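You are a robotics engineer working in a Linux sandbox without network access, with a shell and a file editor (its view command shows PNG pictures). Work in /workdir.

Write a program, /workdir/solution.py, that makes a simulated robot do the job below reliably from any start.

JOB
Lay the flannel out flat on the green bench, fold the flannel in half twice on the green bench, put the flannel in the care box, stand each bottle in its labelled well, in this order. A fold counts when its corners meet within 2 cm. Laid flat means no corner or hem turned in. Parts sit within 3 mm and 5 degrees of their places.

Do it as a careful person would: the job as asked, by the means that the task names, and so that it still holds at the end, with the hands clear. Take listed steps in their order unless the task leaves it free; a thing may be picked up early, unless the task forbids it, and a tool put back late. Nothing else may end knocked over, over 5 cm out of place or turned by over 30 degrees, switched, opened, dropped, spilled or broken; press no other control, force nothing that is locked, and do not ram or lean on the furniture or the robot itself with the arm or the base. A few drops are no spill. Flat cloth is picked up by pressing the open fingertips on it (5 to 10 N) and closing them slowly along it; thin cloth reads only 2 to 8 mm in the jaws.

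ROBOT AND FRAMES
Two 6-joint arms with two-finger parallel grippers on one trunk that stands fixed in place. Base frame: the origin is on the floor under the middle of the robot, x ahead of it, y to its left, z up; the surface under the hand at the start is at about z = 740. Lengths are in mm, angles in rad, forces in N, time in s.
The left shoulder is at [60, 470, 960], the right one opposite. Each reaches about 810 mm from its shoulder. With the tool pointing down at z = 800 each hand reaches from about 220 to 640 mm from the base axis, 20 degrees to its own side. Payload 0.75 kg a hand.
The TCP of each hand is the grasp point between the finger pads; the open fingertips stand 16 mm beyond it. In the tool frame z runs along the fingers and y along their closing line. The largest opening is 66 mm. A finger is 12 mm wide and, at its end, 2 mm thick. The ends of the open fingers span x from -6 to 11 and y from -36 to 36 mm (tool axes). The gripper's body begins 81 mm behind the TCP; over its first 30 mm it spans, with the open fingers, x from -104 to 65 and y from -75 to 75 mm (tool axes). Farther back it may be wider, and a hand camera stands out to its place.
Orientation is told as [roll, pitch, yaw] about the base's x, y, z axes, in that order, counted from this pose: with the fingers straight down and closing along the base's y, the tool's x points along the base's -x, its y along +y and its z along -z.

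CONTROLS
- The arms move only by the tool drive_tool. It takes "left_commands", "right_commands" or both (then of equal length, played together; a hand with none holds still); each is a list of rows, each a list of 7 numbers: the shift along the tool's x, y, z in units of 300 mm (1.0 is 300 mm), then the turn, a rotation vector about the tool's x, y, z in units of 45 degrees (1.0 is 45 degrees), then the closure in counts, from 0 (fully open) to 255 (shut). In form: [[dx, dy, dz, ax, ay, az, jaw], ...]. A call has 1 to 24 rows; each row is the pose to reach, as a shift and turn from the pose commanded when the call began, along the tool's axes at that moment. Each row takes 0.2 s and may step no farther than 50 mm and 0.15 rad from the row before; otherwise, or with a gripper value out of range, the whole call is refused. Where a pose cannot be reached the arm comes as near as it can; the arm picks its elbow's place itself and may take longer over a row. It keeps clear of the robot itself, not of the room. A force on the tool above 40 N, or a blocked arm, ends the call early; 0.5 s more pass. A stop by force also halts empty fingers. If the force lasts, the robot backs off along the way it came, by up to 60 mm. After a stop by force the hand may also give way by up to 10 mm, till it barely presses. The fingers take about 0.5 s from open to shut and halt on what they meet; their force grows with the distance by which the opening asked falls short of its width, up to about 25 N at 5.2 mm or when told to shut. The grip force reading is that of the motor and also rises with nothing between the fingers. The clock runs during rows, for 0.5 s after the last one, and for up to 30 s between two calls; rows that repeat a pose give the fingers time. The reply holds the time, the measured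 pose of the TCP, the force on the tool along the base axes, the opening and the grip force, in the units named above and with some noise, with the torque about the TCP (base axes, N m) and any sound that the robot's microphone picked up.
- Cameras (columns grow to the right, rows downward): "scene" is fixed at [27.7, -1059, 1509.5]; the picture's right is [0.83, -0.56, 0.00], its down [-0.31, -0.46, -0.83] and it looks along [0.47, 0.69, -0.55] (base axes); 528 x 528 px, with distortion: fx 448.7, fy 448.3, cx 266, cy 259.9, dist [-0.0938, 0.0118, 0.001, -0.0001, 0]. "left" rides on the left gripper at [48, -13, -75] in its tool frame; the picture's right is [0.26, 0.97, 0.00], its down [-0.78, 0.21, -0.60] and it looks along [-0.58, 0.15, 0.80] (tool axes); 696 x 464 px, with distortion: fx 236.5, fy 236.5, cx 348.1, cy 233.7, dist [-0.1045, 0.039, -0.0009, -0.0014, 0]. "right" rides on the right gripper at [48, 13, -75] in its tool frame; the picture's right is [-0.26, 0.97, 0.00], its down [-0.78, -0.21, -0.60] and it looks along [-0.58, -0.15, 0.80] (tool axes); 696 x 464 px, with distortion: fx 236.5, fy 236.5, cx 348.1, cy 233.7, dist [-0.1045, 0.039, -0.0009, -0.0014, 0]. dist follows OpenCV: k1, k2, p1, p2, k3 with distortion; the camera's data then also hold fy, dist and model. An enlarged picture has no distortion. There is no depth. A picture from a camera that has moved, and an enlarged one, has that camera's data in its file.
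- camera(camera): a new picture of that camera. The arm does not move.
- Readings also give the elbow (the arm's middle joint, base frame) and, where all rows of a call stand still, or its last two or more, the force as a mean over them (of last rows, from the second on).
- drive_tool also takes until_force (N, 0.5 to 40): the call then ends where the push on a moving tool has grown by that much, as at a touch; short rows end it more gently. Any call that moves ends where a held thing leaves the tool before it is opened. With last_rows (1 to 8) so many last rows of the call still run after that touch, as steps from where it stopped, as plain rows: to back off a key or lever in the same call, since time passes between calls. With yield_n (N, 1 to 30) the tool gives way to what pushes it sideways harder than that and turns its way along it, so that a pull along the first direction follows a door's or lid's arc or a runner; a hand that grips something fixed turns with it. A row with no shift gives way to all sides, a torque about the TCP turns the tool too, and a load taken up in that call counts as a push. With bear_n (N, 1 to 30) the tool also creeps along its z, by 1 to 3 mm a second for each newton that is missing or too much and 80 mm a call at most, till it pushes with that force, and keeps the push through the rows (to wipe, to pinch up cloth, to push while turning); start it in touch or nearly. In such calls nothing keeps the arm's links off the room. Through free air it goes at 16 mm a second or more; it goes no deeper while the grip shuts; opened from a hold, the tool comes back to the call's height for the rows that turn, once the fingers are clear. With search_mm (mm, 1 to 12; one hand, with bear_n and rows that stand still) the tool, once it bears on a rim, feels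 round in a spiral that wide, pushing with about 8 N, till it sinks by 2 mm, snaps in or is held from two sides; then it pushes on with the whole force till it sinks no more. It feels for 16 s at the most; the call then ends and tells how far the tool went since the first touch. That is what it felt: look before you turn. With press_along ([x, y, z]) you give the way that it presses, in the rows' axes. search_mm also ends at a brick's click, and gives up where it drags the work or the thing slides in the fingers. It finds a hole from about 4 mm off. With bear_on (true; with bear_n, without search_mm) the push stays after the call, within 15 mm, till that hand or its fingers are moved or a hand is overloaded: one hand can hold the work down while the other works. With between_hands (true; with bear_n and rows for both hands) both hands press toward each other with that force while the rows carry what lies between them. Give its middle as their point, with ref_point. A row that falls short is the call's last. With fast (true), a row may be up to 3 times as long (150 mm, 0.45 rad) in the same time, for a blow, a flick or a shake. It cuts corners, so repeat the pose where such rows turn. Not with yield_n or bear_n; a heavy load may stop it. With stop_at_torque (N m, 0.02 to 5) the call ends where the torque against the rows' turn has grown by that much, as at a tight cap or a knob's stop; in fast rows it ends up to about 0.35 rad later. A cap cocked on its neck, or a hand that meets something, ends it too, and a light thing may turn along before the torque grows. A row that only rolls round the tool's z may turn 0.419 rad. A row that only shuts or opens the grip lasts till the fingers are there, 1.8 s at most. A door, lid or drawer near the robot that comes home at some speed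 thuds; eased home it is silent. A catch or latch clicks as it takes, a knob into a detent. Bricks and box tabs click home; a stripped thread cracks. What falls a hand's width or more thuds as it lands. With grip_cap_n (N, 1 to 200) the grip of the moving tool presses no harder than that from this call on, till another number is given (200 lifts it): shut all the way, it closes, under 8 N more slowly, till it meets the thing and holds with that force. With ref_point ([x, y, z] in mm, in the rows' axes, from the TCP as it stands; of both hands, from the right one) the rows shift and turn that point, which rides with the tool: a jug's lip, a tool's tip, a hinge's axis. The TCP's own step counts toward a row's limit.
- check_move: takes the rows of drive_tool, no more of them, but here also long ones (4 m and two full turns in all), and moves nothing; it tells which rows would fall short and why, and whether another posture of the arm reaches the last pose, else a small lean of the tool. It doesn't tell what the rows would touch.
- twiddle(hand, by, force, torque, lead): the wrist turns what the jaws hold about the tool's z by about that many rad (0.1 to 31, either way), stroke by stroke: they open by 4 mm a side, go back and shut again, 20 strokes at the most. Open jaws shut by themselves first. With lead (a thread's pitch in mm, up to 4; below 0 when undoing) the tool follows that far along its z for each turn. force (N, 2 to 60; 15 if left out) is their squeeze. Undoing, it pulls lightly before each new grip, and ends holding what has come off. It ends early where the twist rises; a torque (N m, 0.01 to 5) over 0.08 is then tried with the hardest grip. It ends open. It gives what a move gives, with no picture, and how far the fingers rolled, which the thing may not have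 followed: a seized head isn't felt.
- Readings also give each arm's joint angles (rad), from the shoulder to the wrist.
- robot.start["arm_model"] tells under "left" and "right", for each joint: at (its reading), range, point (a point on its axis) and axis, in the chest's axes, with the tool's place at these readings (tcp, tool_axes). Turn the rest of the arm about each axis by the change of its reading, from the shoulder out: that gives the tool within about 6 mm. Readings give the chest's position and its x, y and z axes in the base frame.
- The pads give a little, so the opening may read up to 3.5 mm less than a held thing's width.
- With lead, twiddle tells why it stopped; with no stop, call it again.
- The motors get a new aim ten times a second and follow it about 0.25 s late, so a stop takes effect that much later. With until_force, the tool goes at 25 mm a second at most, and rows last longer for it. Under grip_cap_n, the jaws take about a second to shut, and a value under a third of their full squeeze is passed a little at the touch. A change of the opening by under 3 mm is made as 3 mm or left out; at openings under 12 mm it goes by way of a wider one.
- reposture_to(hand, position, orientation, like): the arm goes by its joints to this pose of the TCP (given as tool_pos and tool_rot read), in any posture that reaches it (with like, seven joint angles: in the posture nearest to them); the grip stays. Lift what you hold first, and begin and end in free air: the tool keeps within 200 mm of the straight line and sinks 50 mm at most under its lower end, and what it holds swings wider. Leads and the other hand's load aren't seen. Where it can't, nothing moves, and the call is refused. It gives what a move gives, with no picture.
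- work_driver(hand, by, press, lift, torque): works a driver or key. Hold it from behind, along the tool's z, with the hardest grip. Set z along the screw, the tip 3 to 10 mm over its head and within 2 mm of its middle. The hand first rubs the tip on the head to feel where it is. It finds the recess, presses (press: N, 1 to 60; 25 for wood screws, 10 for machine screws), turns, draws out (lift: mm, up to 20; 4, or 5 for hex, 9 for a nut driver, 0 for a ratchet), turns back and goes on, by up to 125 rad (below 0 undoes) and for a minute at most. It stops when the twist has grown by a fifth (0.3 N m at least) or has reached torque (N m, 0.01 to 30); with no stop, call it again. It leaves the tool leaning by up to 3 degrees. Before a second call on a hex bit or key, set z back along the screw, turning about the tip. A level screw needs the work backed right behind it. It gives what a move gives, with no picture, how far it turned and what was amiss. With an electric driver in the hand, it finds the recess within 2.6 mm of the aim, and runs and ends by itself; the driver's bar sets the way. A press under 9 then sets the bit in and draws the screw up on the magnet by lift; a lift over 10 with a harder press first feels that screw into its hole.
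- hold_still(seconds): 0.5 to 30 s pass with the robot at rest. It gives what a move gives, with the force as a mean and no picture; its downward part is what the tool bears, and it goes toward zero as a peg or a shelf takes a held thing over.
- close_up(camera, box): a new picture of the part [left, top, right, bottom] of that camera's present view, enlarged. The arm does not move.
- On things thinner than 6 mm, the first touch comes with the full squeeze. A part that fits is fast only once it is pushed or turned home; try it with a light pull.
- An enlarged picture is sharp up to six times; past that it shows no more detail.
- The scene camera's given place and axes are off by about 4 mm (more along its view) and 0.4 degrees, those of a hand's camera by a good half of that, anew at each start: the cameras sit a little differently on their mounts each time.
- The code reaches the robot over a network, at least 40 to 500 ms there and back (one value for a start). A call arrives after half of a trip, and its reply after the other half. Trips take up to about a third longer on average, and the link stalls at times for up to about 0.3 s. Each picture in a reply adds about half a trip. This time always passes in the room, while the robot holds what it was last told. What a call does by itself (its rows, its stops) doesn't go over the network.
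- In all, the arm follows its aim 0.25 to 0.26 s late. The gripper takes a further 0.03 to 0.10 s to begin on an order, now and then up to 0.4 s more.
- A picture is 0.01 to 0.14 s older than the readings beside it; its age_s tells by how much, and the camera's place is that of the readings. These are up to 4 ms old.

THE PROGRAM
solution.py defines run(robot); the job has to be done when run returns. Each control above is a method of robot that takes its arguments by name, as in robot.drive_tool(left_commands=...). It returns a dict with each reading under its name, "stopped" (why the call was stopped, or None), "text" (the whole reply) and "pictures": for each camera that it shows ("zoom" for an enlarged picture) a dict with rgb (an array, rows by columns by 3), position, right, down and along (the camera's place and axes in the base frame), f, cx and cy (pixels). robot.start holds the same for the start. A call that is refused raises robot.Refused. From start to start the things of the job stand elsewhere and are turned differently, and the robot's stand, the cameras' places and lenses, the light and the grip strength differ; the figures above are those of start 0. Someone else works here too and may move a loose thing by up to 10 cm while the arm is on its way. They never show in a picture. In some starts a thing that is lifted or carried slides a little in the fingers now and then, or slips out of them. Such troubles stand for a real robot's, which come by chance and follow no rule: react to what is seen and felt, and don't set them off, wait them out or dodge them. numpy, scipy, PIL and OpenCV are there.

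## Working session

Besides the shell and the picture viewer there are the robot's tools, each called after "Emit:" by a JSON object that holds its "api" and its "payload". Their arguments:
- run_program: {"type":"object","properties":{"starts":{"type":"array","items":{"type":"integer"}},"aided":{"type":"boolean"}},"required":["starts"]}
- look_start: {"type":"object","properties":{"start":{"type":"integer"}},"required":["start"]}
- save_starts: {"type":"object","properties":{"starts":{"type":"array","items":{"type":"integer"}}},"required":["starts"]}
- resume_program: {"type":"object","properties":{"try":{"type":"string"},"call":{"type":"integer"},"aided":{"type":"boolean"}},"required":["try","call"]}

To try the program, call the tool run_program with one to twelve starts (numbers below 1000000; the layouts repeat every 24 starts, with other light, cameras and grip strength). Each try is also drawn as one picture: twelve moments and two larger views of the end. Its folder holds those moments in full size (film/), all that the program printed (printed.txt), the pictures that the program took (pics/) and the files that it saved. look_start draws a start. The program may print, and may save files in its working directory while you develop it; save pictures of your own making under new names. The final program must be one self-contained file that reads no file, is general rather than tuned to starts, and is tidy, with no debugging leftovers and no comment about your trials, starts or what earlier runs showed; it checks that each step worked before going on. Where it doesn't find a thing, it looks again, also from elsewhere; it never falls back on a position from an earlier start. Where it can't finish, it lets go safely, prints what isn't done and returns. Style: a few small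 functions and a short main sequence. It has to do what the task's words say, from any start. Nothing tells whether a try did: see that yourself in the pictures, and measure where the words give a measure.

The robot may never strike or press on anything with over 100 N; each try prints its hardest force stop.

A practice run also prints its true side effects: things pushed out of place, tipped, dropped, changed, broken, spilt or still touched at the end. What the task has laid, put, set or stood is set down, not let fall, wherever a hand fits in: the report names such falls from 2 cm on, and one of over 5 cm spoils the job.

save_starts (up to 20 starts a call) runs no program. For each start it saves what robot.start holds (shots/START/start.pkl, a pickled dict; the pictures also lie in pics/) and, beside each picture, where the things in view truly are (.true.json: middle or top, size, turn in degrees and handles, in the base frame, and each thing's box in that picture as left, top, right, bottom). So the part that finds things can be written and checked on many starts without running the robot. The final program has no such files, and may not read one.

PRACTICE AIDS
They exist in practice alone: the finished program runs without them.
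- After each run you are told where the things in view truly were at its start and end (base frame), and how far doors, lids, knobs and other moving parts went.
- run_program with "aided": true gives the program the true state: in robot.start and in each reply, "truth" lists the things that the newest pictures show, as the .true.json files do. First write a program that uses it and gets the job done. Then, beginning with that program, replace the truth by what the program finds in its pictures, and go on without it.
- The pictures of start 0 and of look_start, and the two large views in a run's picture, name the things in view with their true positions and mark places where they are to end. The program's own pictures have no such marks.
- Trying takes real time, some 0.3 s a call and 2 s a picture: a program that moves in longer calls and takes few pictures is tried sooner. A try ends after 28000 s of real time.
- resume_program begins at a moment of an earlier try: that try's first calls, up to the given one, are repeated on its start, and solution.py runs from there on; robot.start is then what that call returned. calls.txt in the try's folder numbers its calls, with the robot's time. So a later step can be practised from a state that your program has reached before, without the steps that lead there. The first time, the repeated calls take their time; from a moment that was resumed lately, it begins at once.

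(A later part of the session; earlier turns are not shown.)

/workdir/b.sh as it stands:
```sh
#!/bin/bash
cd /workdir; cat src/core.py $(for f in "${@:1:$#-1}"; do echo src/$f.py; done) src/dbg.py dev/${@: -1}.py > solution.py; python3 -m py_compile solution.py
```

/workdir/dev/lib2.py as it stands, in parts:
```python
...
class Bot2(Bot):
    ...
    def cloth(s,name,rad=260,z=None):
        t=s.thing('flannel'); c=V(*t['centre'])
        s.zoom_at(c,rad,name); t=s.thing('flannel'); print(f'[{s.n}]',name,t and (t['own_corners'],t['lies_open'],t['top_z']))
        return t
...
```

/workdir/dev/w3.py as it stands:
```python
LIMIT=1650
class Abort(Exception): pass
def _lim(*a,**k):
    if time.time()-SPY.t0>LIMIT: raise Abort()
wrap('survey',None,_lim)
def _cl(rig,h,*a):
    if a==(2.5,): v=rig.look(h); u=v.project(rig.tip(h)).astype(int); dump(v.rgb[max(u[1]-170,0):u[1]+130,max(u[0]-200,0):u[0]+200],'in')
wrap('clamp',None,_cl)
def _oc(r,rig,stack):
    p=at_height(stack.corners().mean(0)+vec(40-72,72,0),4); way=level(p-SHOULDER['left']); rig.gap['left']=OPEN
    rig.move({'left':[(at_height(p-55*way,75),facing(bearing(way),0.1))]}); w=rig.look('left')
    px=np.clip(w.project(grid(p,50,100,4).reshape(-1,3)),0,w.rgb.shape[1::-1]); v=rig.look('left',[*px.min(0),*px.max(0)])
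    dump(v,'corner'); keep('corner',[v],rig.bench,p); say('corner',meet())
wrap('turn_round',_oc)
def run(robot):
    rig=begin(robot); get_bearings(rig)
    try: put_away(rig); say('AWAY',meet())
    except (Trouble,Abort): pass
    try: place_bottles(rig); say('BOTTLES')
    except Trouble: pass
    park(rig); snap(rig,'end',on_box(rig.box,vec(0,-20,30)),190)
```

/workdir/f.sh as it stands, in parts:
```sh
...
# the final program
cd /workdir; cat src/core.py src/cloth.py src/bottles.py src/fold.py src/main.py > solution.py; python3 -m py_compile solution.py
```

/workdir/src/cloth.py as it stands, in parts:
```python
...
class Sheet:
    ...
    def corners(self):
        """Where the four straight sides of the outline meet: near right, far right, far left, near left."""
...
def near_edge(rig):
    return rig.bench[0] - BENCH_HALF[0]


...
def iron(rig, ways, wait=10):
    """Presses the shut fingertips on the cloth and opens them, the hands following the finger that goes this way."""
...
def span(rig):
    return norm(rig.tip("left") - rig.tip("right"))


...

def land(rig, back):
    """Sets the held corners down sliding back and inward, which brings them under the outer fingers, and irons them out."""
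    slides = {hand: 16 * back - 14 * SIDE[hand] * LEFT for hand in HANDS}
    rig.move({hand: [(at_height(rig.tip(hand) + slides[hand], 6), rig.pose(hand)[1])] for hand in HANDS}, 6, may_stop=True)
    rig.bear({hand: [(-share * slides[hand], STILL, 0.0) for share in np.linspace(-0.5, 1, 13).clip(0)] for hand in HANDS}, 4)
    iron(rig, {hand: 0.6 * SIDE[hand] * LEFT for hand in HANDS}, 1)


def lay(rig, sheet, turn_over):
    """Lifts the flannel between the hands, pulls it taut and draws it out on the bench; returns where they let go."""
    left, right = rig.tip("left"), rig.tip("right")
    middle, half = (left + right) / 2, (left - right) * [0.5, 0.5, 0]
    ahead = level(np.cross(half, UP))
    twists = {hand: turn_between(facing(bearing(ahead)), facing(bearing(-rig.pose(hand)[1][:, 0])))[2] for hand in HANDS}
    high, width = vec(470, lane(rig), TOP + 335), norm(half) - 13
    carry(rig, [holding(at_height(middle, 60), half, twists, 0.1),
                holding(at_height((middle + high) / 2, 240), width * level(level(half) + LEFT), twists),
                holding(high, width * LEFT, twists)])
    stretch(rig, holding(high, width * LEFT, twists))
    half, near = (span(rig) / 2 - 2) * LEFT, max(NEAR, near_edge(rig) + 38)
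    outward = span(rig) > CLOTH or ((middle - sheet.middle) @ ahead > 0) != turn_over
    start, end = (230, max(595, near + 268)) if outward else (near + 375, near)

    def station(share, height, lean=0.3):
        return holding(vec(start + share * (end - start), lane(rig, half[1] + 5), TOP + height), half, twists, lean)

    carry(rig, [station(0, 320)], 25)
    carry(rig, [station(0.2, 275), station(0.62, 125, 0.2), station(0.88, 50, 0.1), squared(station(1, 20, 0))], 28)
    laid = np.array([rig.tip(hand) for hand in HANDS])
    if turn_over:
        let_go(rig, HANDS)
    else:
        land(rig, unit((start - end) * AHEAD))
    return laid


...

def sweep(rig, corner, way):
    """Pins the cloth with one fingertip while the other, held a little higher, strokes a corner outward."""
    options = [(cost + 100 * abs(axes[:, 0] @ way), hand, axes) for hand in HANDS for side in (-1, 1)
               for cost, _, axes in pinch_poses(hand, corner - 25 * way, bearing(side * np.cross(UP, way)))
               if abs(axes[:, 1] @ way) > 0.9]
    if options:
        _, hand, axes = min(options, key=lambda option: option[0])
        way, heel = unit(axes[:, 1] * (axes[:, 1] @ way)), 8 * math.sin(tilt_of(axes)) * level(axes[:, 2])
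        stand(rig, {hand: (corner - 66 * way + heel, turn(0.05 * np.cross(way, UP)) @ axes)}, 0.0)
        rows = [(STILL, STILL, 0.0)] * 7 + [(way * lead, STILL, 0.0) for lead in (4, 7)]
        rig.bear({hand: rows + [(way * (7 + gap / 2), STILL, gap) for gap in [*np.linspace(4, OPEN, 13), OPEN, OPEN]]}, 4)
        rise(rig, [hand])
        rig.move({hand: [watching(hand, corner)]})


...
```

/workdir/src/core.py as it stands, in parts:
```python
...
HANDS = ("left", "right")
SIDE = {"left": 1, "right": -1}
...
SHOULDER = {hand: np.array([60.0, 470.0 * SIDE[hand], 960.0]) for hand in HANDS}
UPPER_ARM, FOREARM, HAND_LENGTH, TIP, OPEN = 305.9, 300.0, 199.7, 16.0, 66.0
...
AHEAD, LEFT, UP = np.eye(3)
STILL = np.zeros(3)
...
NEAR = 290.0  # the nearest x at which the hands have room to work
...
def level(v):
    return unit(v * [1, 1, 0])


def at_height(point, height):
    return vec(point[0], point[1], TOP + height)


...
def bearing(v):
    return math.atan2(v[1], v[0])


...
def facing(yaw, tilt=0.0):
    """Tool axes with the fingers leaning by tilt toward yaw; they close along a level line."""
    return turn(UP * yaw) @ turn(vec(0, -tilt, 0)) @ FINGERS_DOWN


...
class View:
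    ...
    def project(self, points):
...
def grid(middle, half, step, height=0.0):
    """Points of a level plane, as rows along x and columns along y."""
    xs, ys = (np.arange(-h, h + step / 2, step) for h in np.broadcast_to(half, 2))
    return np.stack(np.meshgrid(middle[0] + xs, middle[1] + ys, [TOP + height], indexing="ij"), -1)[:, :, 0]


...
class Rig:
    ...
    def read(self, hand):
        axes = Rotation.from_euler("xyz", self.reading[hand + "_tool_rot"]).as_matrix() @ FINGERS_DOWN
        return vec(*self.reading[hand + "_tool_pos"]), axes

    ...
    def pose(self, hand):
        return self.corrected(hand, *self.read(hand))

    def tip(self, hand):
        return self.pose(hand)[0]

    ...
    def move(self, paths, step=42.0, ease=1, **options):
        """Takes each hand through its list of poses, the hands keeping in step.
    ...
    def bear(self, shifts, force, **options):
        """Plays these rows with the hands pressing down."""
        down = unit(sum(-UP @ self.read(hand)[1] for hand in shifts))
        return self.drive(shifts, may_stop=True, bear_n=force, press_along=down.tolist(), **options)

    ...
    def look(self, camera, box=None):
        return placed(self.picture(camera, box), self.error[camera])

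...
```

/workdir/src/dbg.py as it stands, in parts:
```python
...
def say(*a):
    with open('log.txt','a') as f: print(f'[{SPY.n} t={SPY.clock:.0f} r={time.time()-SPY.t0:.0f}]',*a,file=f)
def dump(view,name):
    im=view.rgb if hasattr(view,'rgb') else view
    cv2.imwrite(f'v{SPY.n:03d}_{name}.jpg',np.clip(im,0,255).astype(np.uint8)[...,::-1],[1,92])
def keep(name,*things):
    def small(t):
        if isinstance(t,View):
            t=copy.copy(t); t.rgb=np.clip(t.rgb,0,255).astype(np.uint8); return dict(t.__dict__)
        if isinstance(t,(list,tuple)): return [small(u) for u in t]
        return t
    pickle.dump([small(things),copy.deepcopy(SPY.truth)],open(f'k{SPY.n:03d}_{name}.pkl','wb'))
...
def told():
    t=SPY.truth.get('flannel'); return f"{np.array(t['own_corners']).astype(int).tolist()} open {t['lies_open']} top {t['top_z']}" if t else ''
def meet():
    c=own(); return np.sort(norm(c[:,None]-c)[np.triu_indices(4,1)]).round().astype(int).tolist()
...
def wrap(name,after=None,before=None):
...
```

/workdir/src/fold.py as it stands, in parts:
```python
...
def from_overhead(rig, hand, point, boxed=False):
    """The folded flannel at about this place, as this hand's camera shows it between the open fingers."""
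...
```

View /workdir/dev/m0.png

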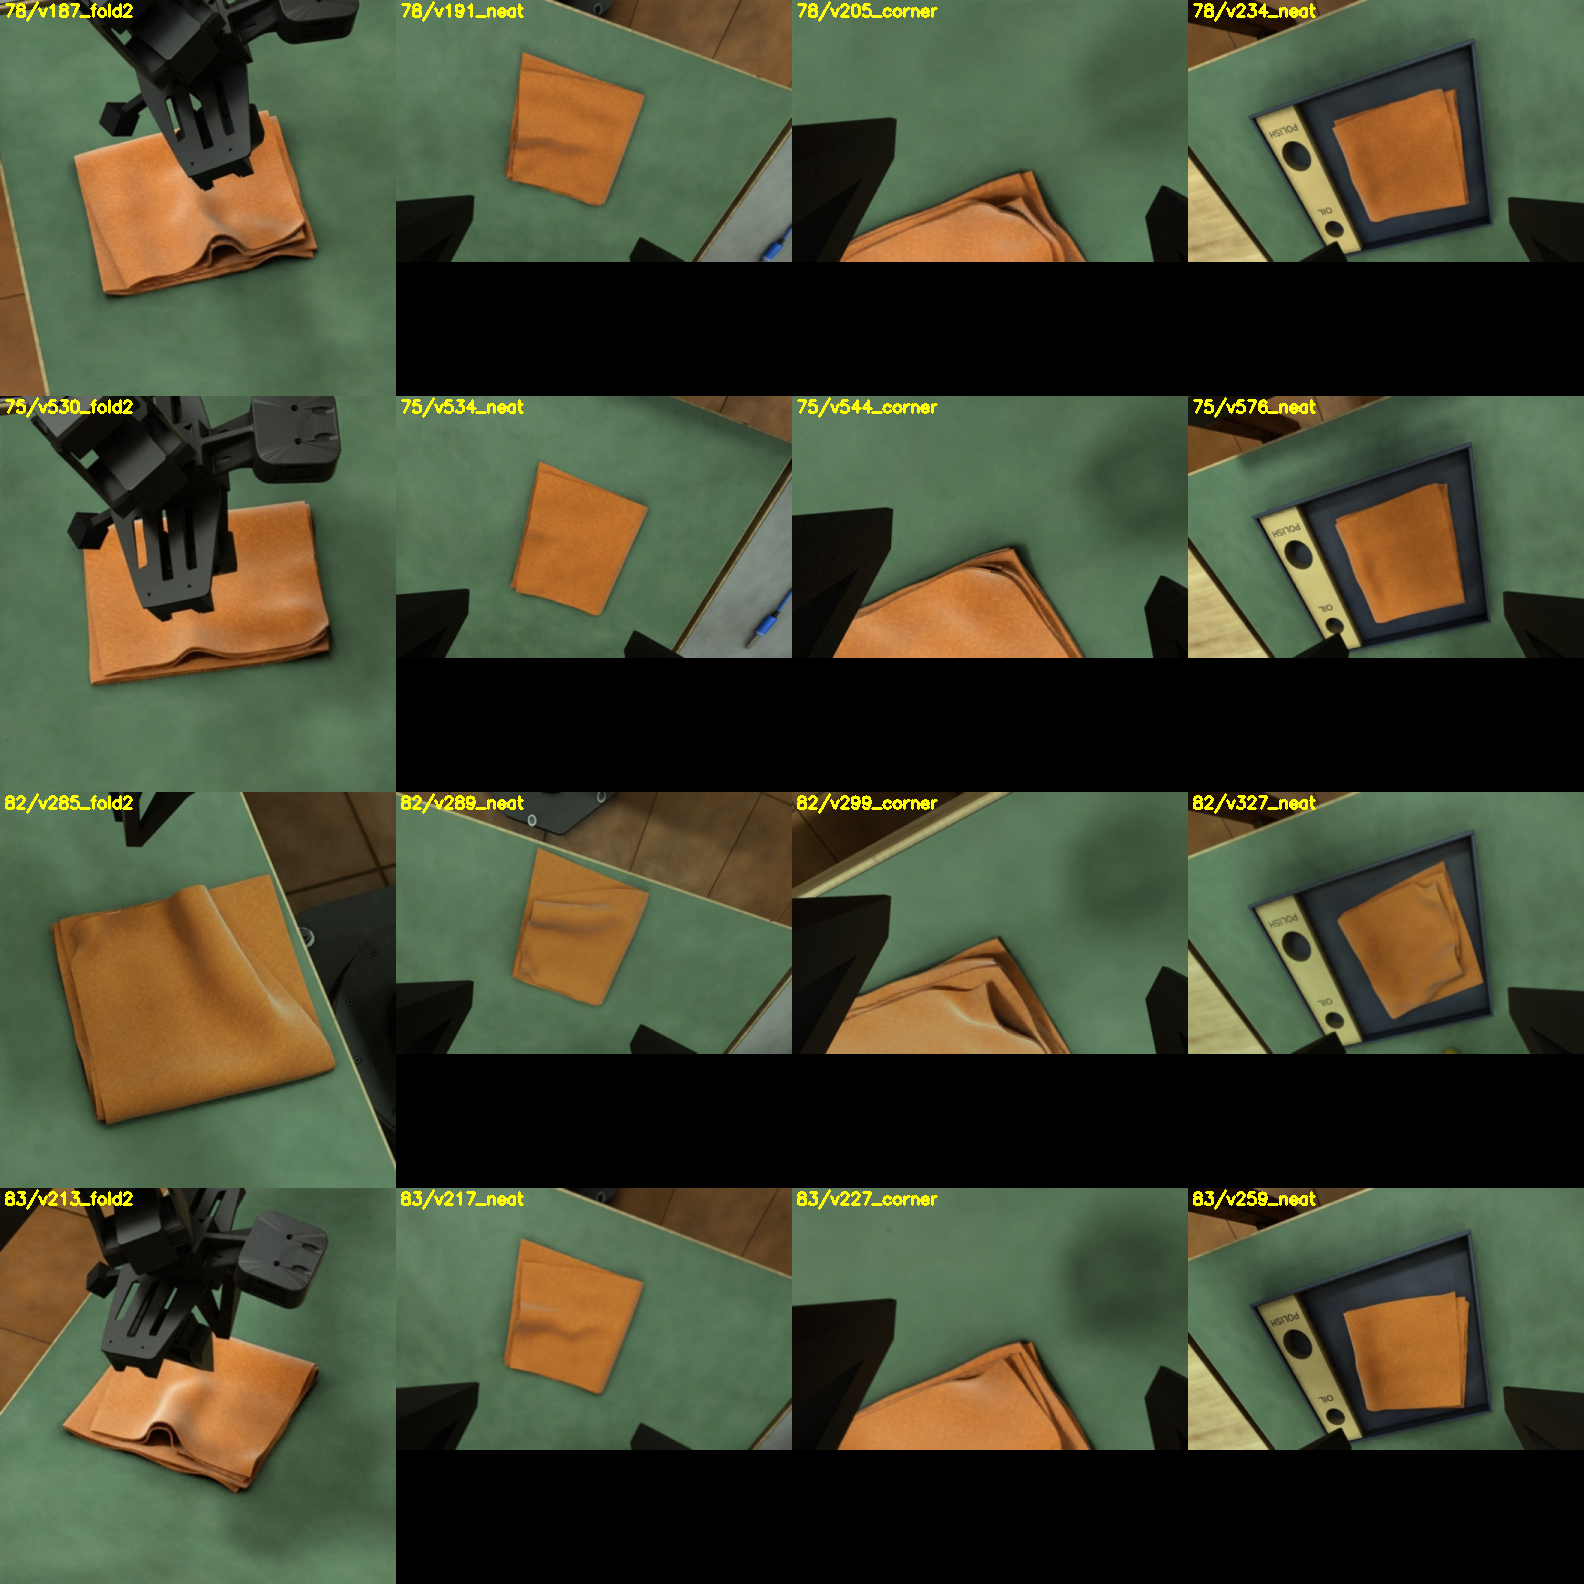

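```bash
cd /workdir && python3 - <<'E'
import re
s=open('src/cloth.py').read()
old=s[s.index('def land('):s.index('def lay(')]
new='''def land(rig, back):
    """Sets the held corners down sliding back and inward, which brings them under the outer fingers, and irons them out."""
    rig.move({hand: [(at_height(rig.tip(hand) + 15 * back - 14 * SIDE[hand] * LEFT, 6), rig.pose(hand)[1])] for hand in HANDS},
             6, may_stop=True)
    shares = np.linspace(-0.4, 1, 15).clip(0)
    rig.bear({hand: [(share * (14 * SIDE[hand] * LEFT - 26 * back), STILL, 0.0) for share in shares] for hand in HANDS}, 4)
    iron(rig, {hand: 0.6 * SIDE[hand] * LEFT for hand in HANDS}, 1)


'''
s=s.replace(old,new)
s=s.replace('def sweep(rig, corner, way):','def sweep(rig, corner, way, height=13):').replace("@ axes)}, 0.0)\n        rows = [(STILL","@ axes)}, 0.0, height)\n        rows = [(STILL")
s=s.replace("near = (span(rig) / 2 - 2) * LEFT, max(NEAR, near_edge(rig) + 38)","near = (span(rig) / 2 - 2) * LEFT, max(NEAR + 5, near_edge(rig) + 45)")
open('src/cloth.py','w').write(s)
w=open('dev/w3.py').read()
old=w[w.index('def _oc'):w.index("wrap('turn_round',_oc)")]
new='''def _look(rig,p,name):
    way=level(p-SHOULDER['left']); rig.gap['left']=OPEN
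    rig.move({'left':[(at_height(p-55*way,75),facing(bearing(way),0.1))]}); w=rig.look('left')
    px=np.clip(w.project(grid(p,50,100,4).reshape(-1,3)),0,w.rgb.shape[1::-1]); v=rig.look('left',[*px.min(0),*px.max(0)])
    dump(v,name); keep(name,[v],rig.bench,p); say(name,told(),meet())
def _oc(r,rig,stack):
    s=from_overhead(rig,'left',stack.middle+40*AHEAD); keep('over',s.views,rig.bench); c=s.corners()
    _look(rig,c[3],'corner')
    sweep(rig,c[3],level(c[3]-c[1]),19)
    _look(rig,c[3]+5*level(c[3]-c[1]),'stroked')
'''
w=w.replace(old,new)
open('dev/w3.py','w').write(w)
E
grep -n "height)" src/cloth.py | head; ./b.sh cloth bottles fold main w3
```

```text
10:        self.views, self.points = views, grid(rig.bench, BENCH_HALF - 3, self.CELL, height)
257:    track = [at_height(end + along * way, height) for along, height in ((370, 360), (190, 180), (0, 18))]
358:        return holding(vec(start + share * (end - start), lane(rig, half[1] + 5), TOP + height), half, twists, lean)
406:        stand(rig, {hand: (corner - 66 * way + heel, turn(0.05 * np.cross(way, UP)) @ axes)}, 0.0, height)
```

Emit:
{"api": "run_program", "payload": {"starts": [84,85,86,87,88,89,90,91,92,93,94,95], "aided": true}}

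```text
start 84: the program crashed; ended at 540 s after 307 calls; force stops 0; side effects: none; picture: runs/105_start84/film.png
truly, at the start (base frame, mm): flannel middle [478.0, 189.0, 765.0], its own corners [[521.0, 177.0, 741.0], [460.0, 90.0, 741.0], [436.0, 147.0, 742.0], [483.0, 332.0, 741.0]], 24% lying open; green bench top [498.0, -80.0, 740.0], turned -90.0 degrees; care box top [368.0, -344.0, 744.0], turned -90.0 degrees; polish bottle middle [623.0, -232.0, 791.0], turned 86.0 degrees; oil bottle middle [704.0, -268.0, 785.0], turned 152.0 degrees; saddle middle [408.0, -880.0, 747.0], turned -95.0 degrees; height wheel middle [363.0, -945.0, 744.0], turned -90.0 degrees; saddle middle [458.0, -880.0, 747.0], turned -91.0 degrees; saddle middle [508.0, -880.0, 747.0], turned -87.0 degrees; tailpiece middle [473.0, -935.0, 747.0], turned -92.0 degrees; saddle middle [558.0, -880.0, 747.0], turned -83.0 degrees; wooden thumb rest middle [578.0, -965.0, 748.0], turned -90.0 degrees; care box middle [368.0, -370.0, 756.0], turned -90.0 degrees
truly, at the end (base frame, mm): flannel middle [417.0, 140.0, 744.0], its own corners [[351.0, 219.0, 745.0], [343.0, 214.0, 741.0], [354.0, 214.0, 750.0], [353.0, 214.0, 746.0]], 27% lying open; green bench top [498.0, -80.0, 740.0], turned -90.0 degrees; care box top [368.0, -344.0, 744.0], turned -90.0 degrees; polish bottle middle [544.0, -451.0, 791.0], turned 62.0 degrees; oil bottle middle [546.0, -540.0, 785.0], turned 157.0 degrees; care box middle [368.0, -370.0, 756.0], turned -90.0 degrees; blue plug middle [416.0, 590.0, 747.0], turned -90.0 degrees; blue lead middle [299.0, 650.0, 743.0]
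Traceback (most recent call last):
  File "solution.py", line 1699, in run
    try: put_away(rig); say('AWAY',meet())
         ~~~~~~~~^^^^^
  File "solution.py", line 1511, in put_away
    turn_round(rig, stack)
    ~~~~~~~~~~^^^^^^^^^^^^
  File "solution.py", line 1618, in g
    if after: after(r,*a,**k)
              ~~~~~^^^^^^^^^^
  File "solution.py", line 1694, in _oc
    sweep(rig,c[3],level(c[3]-c[1]),19)
    ~~~~~^^^^^^^^^^^^^^^^^^^^^^^^^^^^^^
  File "solution.py", line 1616, in g
    if before: before(*a,**k)
               ~~~~~~^^^^^^^^
TypeError: <lambda>() takes 3 positional arguments but 4 were given

start 85: the program crashed; ended at 426 s after 251 calls; force stops 0; side effects: none; picture: runs/105_start85/film.png
truly, at the start (base frame, mm): flannel middle [464.0, 234.0, 765.0], its own corners [[506.0, 218.0, 741.0], [471.0, 122.0, 749.0], [418.0, 205.0, 741.0], [458.0, 384.0, 756.0]], 23% lying open; green bench top [498.0, -80.0, 740.0], turned -90.0 degrees; care box top [368.0, -344.0, 744.0], turned -90.0 degrees; polish bottle middle [613.0, -206.0, 791.0], turned -37.0 degrees; oil bottle middle [668.0, -443.0, 785.0], turned -127.0 degrees; care box middle [368.0, -370.0, 756.0], turned -90.0 degrees
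truly, at the end (base frame, mm): flannel middle [415.0, 157.0, 746.0], its own corners [[338.0, 230.0, 745.0], [342.0, 220.0, 743.0], [342.0, 218.0, 741.0], [338.0, 225.0, 747.0]], 26% lying open; green bench top [498.0, -80.0, 740.0], turned -90.0 degrees; care box top [368.0, -344.0, 744.0], turned -90.0 degrees; polish bottle middle [546.0, -442.0, 791.0], turned -59.0 degrees; oil bottle middle [668.0, -443.0, 785.0], turned -127.0 degrees; blue plug middle [416.0, 590.0, 747.0], turned -90.0 degrees; care box middle [368.0, -370.0, 756.0], turned -90.0 degrees; blue lead middle [299.0, 650.0, 743.0]
Traceback (most recent call last):
  File "solution.py", line 1699, in run
    try: put_away(rig); say('AWAY',meet())
         ~~~~~~~~^^^^^
  File "solution.py", line 1511, in put_away
    turn_round(rig, stack)
    ~~~~~~~~~~^^^^^^^^^^^^
  File "solution.py", line 1618, in g
    if after: after(r,*a,**k)
              ~~~~~^^^^^^^^^^
  File "solution.py", line 1694, in _oc
    sweep(rig,c[3],level(c[3]-c[1]),19)
    ~~~~~^^^^^^^^^^^^^^^^^^^^^^^^^^^^^^
  File "solution.py", line 1616, in g
    if before: before(*a,**k)
               ~~~~~~^^^^^^^^
TypeError: <lambda>() takes 3 positional arguments but 4 were given

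start 86: the program crashed; ended at 799 s after 450 calls; force stops 0; side effects: none; picture: runs/105_start86/film.png
truly, at the start (base frame, mm): flannel middle [449.0, 288.0, 760.0], its own corners [[500.0, 277.0, 741.0], [446.0, 199.0, 741.0], [367.0, 279.0, 749.0], [436.0, 430.0, 741.0]], 23% lying open; green bench top [548.0, 20.0, 740.0], turned -90.0 degrees; care box top [418.0, -244.0, 744.0], turned -90.0 degrees; polish bottle middle [581.0, -433.0, 791.0], turned -155.0 degrees; oil bottle middle [648.0, -292.0, 785.0], turned 88.0 degrees; saddle middle [458.0, -780.0, 747.0], turned -95.0 degrees; height wheel middle [413.0, -845.0, 744.0], turned -90.0 degrees; saddle middle [508.0, -780.0, 747.0], turned -91.0 degrees; tailpiece middle [523.0, -835.0, 747.0], turned -92.0 degrees; saddle middle [558.0, -780.0, 747.0], turned -87.0 degrees; bridge bar middle [523.0, -895.0, 745.0], turned -88.0 degrees; saddle middle [608.0, -780.0, 747.0], turned -83.0 degrees
truly, at the end (base frame, mm): flannel middle [429.0, 158.0, 745.0], its own corners [[355.0, 225.0, 764.0], [354.0, 225.0, 741.0], [351.0, 224.0, 746.0], [356.0, 223.0, 757.0]], 26% lying open; green bench top [548.0, 20.0, 740.0], turned -90.0 degrees; care box top [418.0, -244.0, 744.0], turned -90.0 degrees; polish bottle middle [581.0, -433.0, 791.0], turned -155.0 degrees; oil bottle middle [648.0, -292.0, 785.0], turned 88.0 degrees; height wheel middle [413.0, -845.0, 744.0], turned -90.0 degrees
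Traceback (most recent call last):
  File "solution.py", line 1699, in run
    try: put_away(rig); say('AWAY',meet())
         ~~~~~~~~^^^^^
  File "solution.py", line 1511, in put_away
    turn_round(rig, stack)
    ~~~~~~~~~~^^^^^^^^^^^^
  File "solution.py", line 1618, in g
    if after: after(r,*a,**k)
              ~~~~~^^^^^^^^^^
  File "solution.py", line 1694, in _oc
    sweep(rig,c[3],level(c[3]-c[1]),19)
    ~~~~~^^^^^^^^^^^^^^^^^^^^^^^^^^^^^^
  File "solution.py", line 1616, in g
    if before: before(*a,**k)
               ~~~~~~^^^^^^^^
TypeError: <lambda>() takes 3 positional arguments but 4 were given

start 87: the program crashed; ended at 691 s after 396 calls; force stops 0; side effects: none; picture: runs/105_start87/film.png
truly, at the start (base frame, mm): flannel middle [359.0, 308.0, 767.0], its own corners [[405.0, 288.0, 741.0], [361.0, 200.0, 741.0], [317.0, 288.0, 741.0], [342.0, 450.0, 767.0]], 20% lying open; green bench top [498.0, 20.0, 740.0], turned -90.0 degrees; care box top [368.0, -244.0, 744.0], turned -90.0 degrees; polish bottle middle [571.0, -374.0, 791.0], turned 156.0 degrees; oil bottle middle [582.0, -58.0, 785.0], turned 55.0 degrees; care box middle [368.0, -270.0, 756.0], turned -90.0 degrees
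truly, at the end (base frame, mm): flannel middle [417.0, 142.0, 745.0], its own corners [[344.0, 204.0, 741.0], [341.0, 217.0, 746.0], [341.0, 209.0, 746.0], [348.0, 206.0, 741.0]], 28% lying open; green bench top [498.0, 20.0, 740.0], turned -90.0 degrees; care box top [368.0, -244.0, 744.0], turned -90.0 degrees; polish bottle middle [571.0, -374.0, 791.0], turned 156.0 degrees; oil bottle middle [541.0, -460.0, 785.0], turned 14.0 degrees; care box middle [368.0, -270.0, 756.0], turned -90.0 degrees; saddle middle [408.0, -780.0, 747.0], turned -95.0 degrees; saddle middle [458.0, -780.0, 747.0], turned -91.0 degrees
Traceback (most recent call last):
  File "solution.py", line 1699, in run
    try: put_away(rig); say('AWAY',meet())
         ~~~~~~~~^^^^^
  File "solution.py", line 1511, in put_away
    turn_round(rig, stack)
    ~~~~~~~~~~^^^^^^^^^^^^
  File "solution.py", line 1618, in g
    if after: after(r,*a,**k)
              ~~~~~^^^^^^^^^^
  File "solution.py", line 1694, in _oc
    sweep(rig,c[3],level(c[3]-c[1]),19)
    ~~~~~^^^^^^^^^^^^^^^^^^^^^^^^^^^^^^
  File "solution.py", line 1616, in g
    if before: before(*a,**k)
               ~~~~~~^^^^^^^^
TypeError: <lambda>() takes 3 positional arguments but 4 were given

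start 88: the program crashed; ended at 690 s after 412 calls; force stops 0; side effects: none; picture: runs/105_start88/film.png
truly, at the start (base frame, mm): flannel middle [432.0, 366.0, 761.0], its own corners [[471.0, 359.0, 741.0], [432.0, 270.0, 745.0], [371.0, 322.0, 747.0], [386.0, 498.0, 741.0]], 23% lying open; green bench top [498.0, 20.0, 740.0], turned -90.0 degrees; care box top [368.0, -244.0, 744.0], turned -90.0 degrees; polish bottle middle [532.0, -155.0, 791.0], turned -52.0 degrees; oil bottle middle [616.0, -323.0, 785.0], turned 44.0 degrees; care box middle [368.0, -270.0, 756.0], turned -90.0 degrees
truly, at the end (base frame, mm): flannel middle [423.0, 135.0, 745.0], its own corners [[353.0, 201.0, 744.0], [356.0, 203.0, 743.0], [350.0, 211.0, 756.0], [353.0, 211.0, 741.0]], 26% lying open; green bench top [498.0, 20.0, 740.0], turned -90.0 degrees; care box top [368.0, -244.0, 744.0], turned -90.0 degrees; polish bottle middle [546.0, -451.0, 791.0], turned -83.0 degrees; oil bottle middle [616.0, -323.0, 785.0], turned 44.0 degrees; care box middle [368.0, -270.0, 756.0], turned -90.0 degrees
Traceback (most recent call last):
  File "solution.py", line 1699, in run
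    try: put_away(rig); say('AWAY',meet())
         ~~~~~~~~^^^^^
  File "solution.py", line 1511, in put_away
    turn_round(rig, stack)
    ~~~~~~~~~~^^^^^^^^^^^^
  File "solution.py", line 1618, in g
    if after: after(r,*a,**k)
              ~~~~~^^^^^^^^^^
  File "solution.py", line 1694, in _oc
    sweep(rig,c[3],level(c[3]-c[1]),19)
    ~~~~~^^^^^^^^^^^^^^^^^^^^^^^^^^^^^^
  File "solution.py", line 1616, in g
    if before: before(*a,**k)
               ~~~~~~^^^^^^^^
TypeError: <lambda>() takes 3 positional arguments but 4 were given

start 89: the program crashed; ended at 416 s after 254 calls; force stops 0; side effects: none; picture: runs/105_start89/film.png
truly, at the start (base frame, mm): flannel middle [385.0, 196.0, 764.0], its own corners [[425.0, 187.0, 741.0], [365.0, 105.0, 741.0], [322.0, 176.0, 741.0], [371.0, 345.0, 755.0]], 22% lying open; green bench top [498.0, -80.0, 740.0], turned -90.0 degrees; care box top [368.0, -344.0, 744.0], turned -90.0 degrees; polish bottle middle [663.0, -259.0, 791.0], turned -25.0 degrees; oil bottle middle [545.0, -346.0, 785.0], turned -8.0 degrees; saddle middle [408.0, -880.0, 747.0], turned -95.0 degrees; height wheel middle [363.0, -945.0, 744.0], turned -90.0 degrees; saddle middle [458.0, -880.0, 747.0], turned -91.0 degrees; saddle middle [508.0, -880.0, 747.0], turned -87.0 degrees; tailpiece middle [473.0, -935.0, 747.0], turned -92.0 degrees; saddle middle [558.0, -880.0, 747.0], turned -83.0 degrees
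truly, at the end (base frame, mm): flannel middle [431.0, 144.0, 745.0], its own corners [[358.0, 222.0, 741.0], [358.0, 201.0, 743.0], [359.0, 205.0, 742.0], [354.0, 210.0, 742.0]], 26% lying open; green bench top [498.0, -80.0, 740.0], turned -90.0 degrees; care box top [368.0, -344.0, 744.0], turned -90.0 degrees; polish bottle middle [543.0, -446.0, 791.0], turned -42.0 degrees; oil bottle middle [545.0, -346.0, 785.0], turned -8.0 degrees; blue plug middle [416.0, 590.0, 747.0], turned -90.0 degrees; care box middle [368.0, -370.0, 756.0], turned -90.0 degrees; blue lead middle [299.0, 650.0, 743.0]
Traceback (most recent call last):
  File "solution.py", line 1699, in run
    try: put_away(rig); say('AWAY',meet())
         ~~~~~~~~^^^^^
  File "solution.py", line 1511, in put_away
    turn_round(rig, stack)
    ~~~~~~~~~~^^^^^^^^^^^^
  File "solution.py", line 1618, in g
    if after: after(r,*a,**k)
              ~~~~~^^^^^^^^^^
  File "solution.py", line 1694, in _oc
    sweep(rig,c[3],level(c[3]-c[1]),19)
    ~~~~~^^^^^^^^^^^^^^^^^^^^^^^^^^^^^^
  File "solution.py", line 1616, in g
    if before: before(*a,**k)
               ~~~~~~^^^^^^^^
TypeError: <lambda>() takes 3 positional arguments but 4 were given

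start 90: the program ran to its end; ended at 1078 s after 699 calls; force stops 0; side effects: none; picture: runs/105_start90/film.png
truly, at the start (base frame, mm): flannel middle [461.0, 294.0, 762.0], its own corners [[525.0, 290.0, 741.0], [500.0, 189.0, 743.0], [392.0, 263.0, 745.0], [475.0, 431.0, 741.0]], 25% lying open; green bench top [598.0, 20.0, 740.0], turned -90.0 degrees; care box top [468.0, -244.0, 744.0], turned -90.0 degrees; polish bottle middle [680.0, -194.0, 791.0], turned -58.0 degrees; oil bottle middle [502.0, -76.0, 785.0], turned -84.0 degrees; saddle middle [508.0, -780.0, 747.0], turned -95.0 degrees; height wheel middle [463.0, -845.0, 744.0], turned -90.0 degrees; saddle middle [558.0, -780.0, 747.0], turned -91.0 degrees; tailpiece middle [573.0, -835.0, 747.0], turned -92.0 degrees; saddle middle [608.0, -780.0, 747.0], turned -87.0 degrees; bridge bar middle [573.0, -895.0, 745.0], turned -88.0 degrees; saddle middle [658.0, -780.0, 747.0], turned -83.0 degrees; wooden thumb rest middle [678.0, -865.0, 748.0], turned -90.0 degrees
truly, at the end (base frame, mm): flannel middle [493.0, 67.0, 742.0], its own corners [[345.0, -82.0, 745.0], [616.0, -68.0, 754.0], [642.0, 212.0, 746.0], [359.0, 221.0, 741.0]], 95% lying open; green bench top [598.0, 20.0, 740.0], turned -90.0 degrees; care box top [468.0, -244.0, 744.0], turned -90.0 degrees; polish bottle middle [416.0, -374.0, 795.0], turned -86.0 degrees; oil bottle middle [527.0, -374.0, 789.0], turned -115.0 degrees; blue lead middle [399.0, 750.0, 743.0]; care box middle [468.0, -270.0, 756.0], turned -90.0 degrees; blue plug middle [516.0, 690.0, 747.0], turned -90.0 degrees; blue plug middle [516.0, 810.0, 747.0], turned -90.0 degrees

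start 91: the program crashed; ended at 404 s after 219 calls; force stops 0; side effects: none; picture: runs/105_start91/film.png
truly, at the start (base frame, mm): flannel middle [453.0, 261.0, 764.0], its own corners [[490.0, 243.0, 741.0], [412.0, 181.0, 741.0], [406.0, 224.0, 741.0], [419.0, 387.0, 769.0]], 22% lying open; green bench top [548.0, -30.0, 740.0], turned -90.0 degrees; care box top [418.0, -294.0, 744.0], turned -90.0 degrees; polish bottle middle [687.0, -327.0, 791.0], turned 180.0 degrees; oil bottle middle [577.0, -341.0, 785.0], turned -72.0 degrees; saddle middle [458.0, -830.0, 747.0], turned -95.0 degrees; height wheel middle [413.0, -895.0, 744.0], turned -90.0 degrees; saddle middle [508.0, -830.0, 747.0], turned -91.0 degrees; tailpiece middle [523.0, -885.0, 747.0], turned -92.0 degrees; saddle middle [558.0, -830.0, 747.0], turned -87.0 degrees; bridge bar middle [523.0, -945.0, 745.0], turned -88.0 degrees; saddle middle [608.0, -830.0, 747.0], turned -83.0 degrees
truly, at the end (base frame, mm): flannel middle [419.0, 149.0, 745.0], its own corners [[345.0, 224.0, 745.0], [342.0, 212.0, 744.0], [348.0, 213.0, 741.0], [345.0, 215.0, 747.0]], 26% lying open; green bench top [548.0, -30.0, 740.0], turned -90.0 degrees; care box top [418.0, -294.0, 744.0], turned -90.0 degrees; polish bottle middle [687.0, -327.0, 791.0], turned 180.0 degrees; oil bottle middle [577.0, -341.0, 785.0], turned -72.0 degrees; care box middle [418.0, -320.0, 756.0], turned -90.0 degrees; blue plug middle [466.0, 640.0, 747.0], turned -90.0 degrees
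Traceback (most recent call last):
  File "solution.py", line 1699, in run
    try: put_away(rig); say('AWAY',meet())
         ~~~~~~~~^^^^^
  File "solution.py", line 1511, in put_away
    turn_round(rig, stack)
    ~~~~~~~~~~^^^^^^^^^^^^
  File "solution.py", line 1618, in g
    if after: after(r,*a,**k)
              ~~~~~^^^^^^^^^^
  File "solution.py", line 1694, in _oc
    sweep(rig,c[3],level(c[3]-c[1]),19)
    ~~~~~^^^^^^^^^^^^^^^^^^^^^^^^^^^^^^
  File "solution.py", line 1616, in g
    if before: before(*a,**k)
               ~~~~~~^^^^^^^^
TypeError: <lambda>() takes 3 positional arguments but 4 were given

start 92: the program crashed; ended at 752 s after 453 calls; force stops 0; side effects: none; picture: runs/105_start92/film.png
truly, at the start (base frame, mm): flannel middle [374.0, 155.0, 759.0], its own corners [[452.0, 127.0, 741.0], [392.0, 50.0, 742.0], [314.0, 143.0, 741.0], [475.0, 264.0, 748.0]], 30% lying open; green bench top [498.0, -80.0, 740.0], turned -90.0 degrees; care box top [368.0, -344.0, 744.0], turned -90.0 degrees; polish bottle middle [747.0, -301.0, 791.0], turned -159.0 degrees; oil bottle middle [559.0, -325.0, 785.0], turned -60.0 degrees; saddle middle [408.0, -880.0, 747.0], turned -95.0 degrees; height wheel middle [363.0, -945.0, 744.0], turned -90.0 degrees; saddle middle [458.0, -880.0, 747.0], turned -91.0 degrees; saddle middle [508.0, -880.0, 747.0], turned -87.0 degrees; tailpiece middle [473.0, -935.0, 747.0], turned -92.0 degrees; saddle middle [558.0, -880.0, 747.0], turned -83.0 degrees; bridge bar middle [473.0, -995.0, 745.0], turned -88.0 degrees
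truly, at the end (base frame, mm): flannel middle [408.0, 139.0, 746.0], its own corners [[343.0, 215.0, 741.0], [332.0, 206.0, 741.0], [339.0, 208.0, 757.0], [342.0, 213.0, 751.0]], 26% lying open; green bench top [498.0, -80.0, 740.0], turned -90.0 degrees; care box top [368.0, -344.0, 744.0], turned -90.0 degrees; polish bottle middle [547.0, -446.0, 791.0], turned -119.0 degrees; oil bottle middle [559.0, -325.0, 785.0], turned -60.0 degrees; care box middle [368.0, -370.0, 756.0], turned -90.0 degrees; blue plug middle [416.0, 590.0, 747.0], turned -90.0 degrees; blue lead middle [299.0, 650.0, 743.0]
Traceback (most recent call last):
  File "solution.py", line 1699, in run
    try: put_away(rig); say('AWAY',meet())
         ~~~~~~~~^^^^^
  File "solution.py", line 1511, in put_away
    turn_round(rig, stack)
    ~~~~~~~~~~^^^^^^^^^^^^
  File "solution.py", line 1618, in g
    if after: after(r,*a,**k)
              ~~~~~^^^^^^^^^^
  File "solution.py", line 1694, in _oc
    sweep(rig,c[3],level(c[3]-c[1]),19)
    ~~~~~^^^^^^^^^^^^^^^^^^^^^^^^^^^^^^
  File "solution.py", line 1616, in g
    if before: before(*a,**k)
               ~~~~~~^^^^^^^^
TypeError: <lambda>() takes 3 positional arguments but 4 were given

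start 93: the program ran to its end; ended at 971 s after 611 calls; force stops 0; side effects: none; picture: runs/105_start93/film.png
truly, at the start (base frame, mm): flannel middle [438.0, 212.0, 766.0], its own corners [[482.0, 210.0, 741.0], [453.0, 115.0, 741.0], [422.0, 167.0, 743.0], [412.0, 361.0, 748.0]], 23% lying open; green bench top [548.0, -30.0, 740.0], turned -90.0 degrees; care box top [418.0, -294.0, 744.0], turned -90.0 degrees; polish bottle middle [650.0, -289.0, 791.0], turned 113.0 degrees; oil bottle middle [662.0, -366.0, 785.0], turned -59.0 degrees; saddle middle [458.0, -830.0, 747.0], turned -95.0 degrees; height wheel middle [413.0, -895.0, 744.0], turned -90.0 degrees; saddle middle [508.0, -830.0, 747.0], turned -91.0 degrees; tailpiece middle [523.0, -885.0, 747.0], turned -92.0 degrees; saddle middle [558.0, -830.0, 747.0], turned -87.0 degrees; bridge bar middle [523.0, -945.0, 745.0], turned -88.0 degrees
truly, at the end (base frame, mm): flannel middle [486.0, 2.0, 745.0], its own corners [[401.0, 115.0, 741.0], [602.0, 148.0, 741.0], [588.0, -135.0, 741.0], [395.0, -136.0, 741.0]], 84% lying open; green bench top [548.0, -30.0, 740.0], turned -90.0 degrees; care box top [420.0, -294.0, 744.0], turned -89.0 degrees; polish bottle middle [370.0, -426.0, 795.0], turned 121.0 degrees; oil bottle middle [480.0, -424.0, 789.0], turned -63.0 degrees; blue plug middle [466.0, 640.0, 747.0], turned -90.0 degrees; blue lead middle [349.0, 700.0, 743.0]; care box middle [420.0, -320.0, 756.0], turned -89.0 degrees; blue plug middle [466.0, 760.0, 747.0], turned -90.0 degrees

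start 94: the program crashed; ended at 383 s after 262 calls; force stops 0; side effects: none; picture: runs/105_start94/film.png
truly, at the start (base frame, mm): flannel middle [372.0, 298.0, 759.0], its own corners [[403.0, 265.0, 741.0], [331.0, 192.0, 741.0], [291.0, 307.0, 747.0], [441.0, 428.0, 750.0]], 25% lying open; green bench top [498.0, 20.0, 740.0], turned -90.0 degrees; care box top [368.0, -244.0, 744.0], turned -90.0 degrees; polish bottle middle [594.0, -344.0, 791.0], turned -138.0 degrees; oil bottle middle [500.0, -67.0, 785.0], turned -89.0 degrees; saddle middle [408.0, -780.0, 747.0], turned -95.0 degrees; saddle middle [458.0, -780.0, 747.0], turned -91.0 degrees; saddle middle [508.0, -780.0, 747.0], turned -87.0 degrees; tailpiece middle [473.0, -835.0, 747.0], turned -92.0 degrees; height wheel middle [363.0, -845.0, 744.0], turned -90.0 degrees; saddle middle [558.0, -780.0, 747.0], turned -83.0 degrees; bridge bar middle [473.0, -895.0, 745.0], turned -88.0 degrees; wooden thumb rest middle [578.0, -865.0, 748.0], turned -90.0 degrees; black knurled knob middle [633.0, -840.0, 749.0], turned -90.0 degrees
truly, at the end (base frame, mm): flannel middle [407.0, 151.0, 745.0], its own corners [[338.0, 226.0, 745.0], [332.0, 210.0, 746.0], [333.0, 212.0, 742.0], [336.0, 224.0, 748.0]], 26% lying open; green bench top [498.0, 20.0, 740.0], turned -90.0 degrees; care box top [368.0, -244.0, 744.0], turned -90.0 degrees; polish bottle middle [594.0, -344.0, 791.0], turned -138.0 degrees; oil bottle middle [544.0, -446.0, 785.0], turned -128.0 degrees; care box middle [368.0, -270.0, 756.0], turned -90.0 degrees; saddle middle [408.0, -780.0, 747.0], turned -95.0 degrees
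Traceback (most recent call last):
  File "solution.py", line 1699, in run
    try: put_away(rig); say('AWAY',meet())
         ~~~~~~~~^^^^^
  File "solution.py", line 1511, in put_away
    turn_round(rig, stack)
    ~~~~~~~~~~^^^^^^^^^^^^
  File "solution.py", line 1618, in g
    if after: after(r,*a,**k)
              ~~~~~^^^^^^^^^^
  File "solution.py", line 1694, in _oc
    sweep(rig,c[3],level(c[3]-c[1]),19)
    ~~~~~^^^^^^^^^^^^^^^^^^^^^^^^^^^^^^
  File "solution.py", line 1616, in g
    if before: before(*a,**k)
               ~~~~~~^^^^^^^^
TypeError: <lambda>() takes 3 positional arguments but 4 were given

start 95: the program crashed; ended at 673 s after 364 calls; force stops 0; side effects: none; picture: runs/105_start95/film.png
truly, at the start (base frame, mm): flannel middle [481.0, 212.0, 763.0], its own corners [[515.0, 192.0, 741.0], [446.0, 121.0, 745.0], [417.0, 186.0, 741.0], [515.0, 359.0, 742.0]], 26% lying open; green bench top [498.0, -80.0, 740.0], turned -90.0 degrees; care box top [368.0, -344.0, 744.0], turned -90.0 degrees; polish bottle middle [528.0, -309.0, 791.0], turned 105.0 degrees; oil bottle middle [637.0, -235.0, 785.0], turned 59.0 degrees; care box middle [368.0, -370.0, 756.0], turned -90.0 degrees
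truly, at the end (base frame, mm): flannel middle [417.0, 156.0, 744.0], its own corners [[343.0, 225.0, 754.0], [344.0, 224.0, 741.0], [341.0, 221.0, 745.0], [343.0, 229.0, 747.0]], 27% lying open; green bench top [498.0, -80.0, 740.0], turned -90.0 degrees; care box top [368.0, -344.0, 744.0], turned -90.0 degrees; polish bottle middle [547.0, -452.0, 791.0], turned 88.0 degrees; oil bottle middle [549.0, -543.0, 785.0], turned 45.0 degrees; care box middle [368.0, -370.0, 756.0], turned -90.0 degrees; blue plug middle [416.0, 590.0, 747.0], turned -90.0 degrees; blue lead middle [299.0, 650.0, 743.0]
Traceback (most recent call last):
  File "solution.py", line 1699, in run
    try: put_away(rig); say('AWAY',meet())
         ~~~~~~~~^^^^^
  File "solution.py", line 1511, in put_away
    turn_round(rig, stack)
    ~~~~~~~~~~^^^^^^^^^^^^
  File "solution.py", line 1618, in g
    if after: after(r,*a,**k)
              ~~~~~^^^^^^^^^^
  File "solution.py", line 1694, in _oc
    sweep(rig,c[3],level(c[3]-c[1]),19)
    ~~~~~^^^^^^^^^^^^^^^^^^^^^^^^^^^^^^
  File "solution.py", line 1616, in g
    if before: before(*a,**k)
               ~~~~~~^^^^^^^^
TypeError: <lambda>() takes 3 positional arguments but 4 were given
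```

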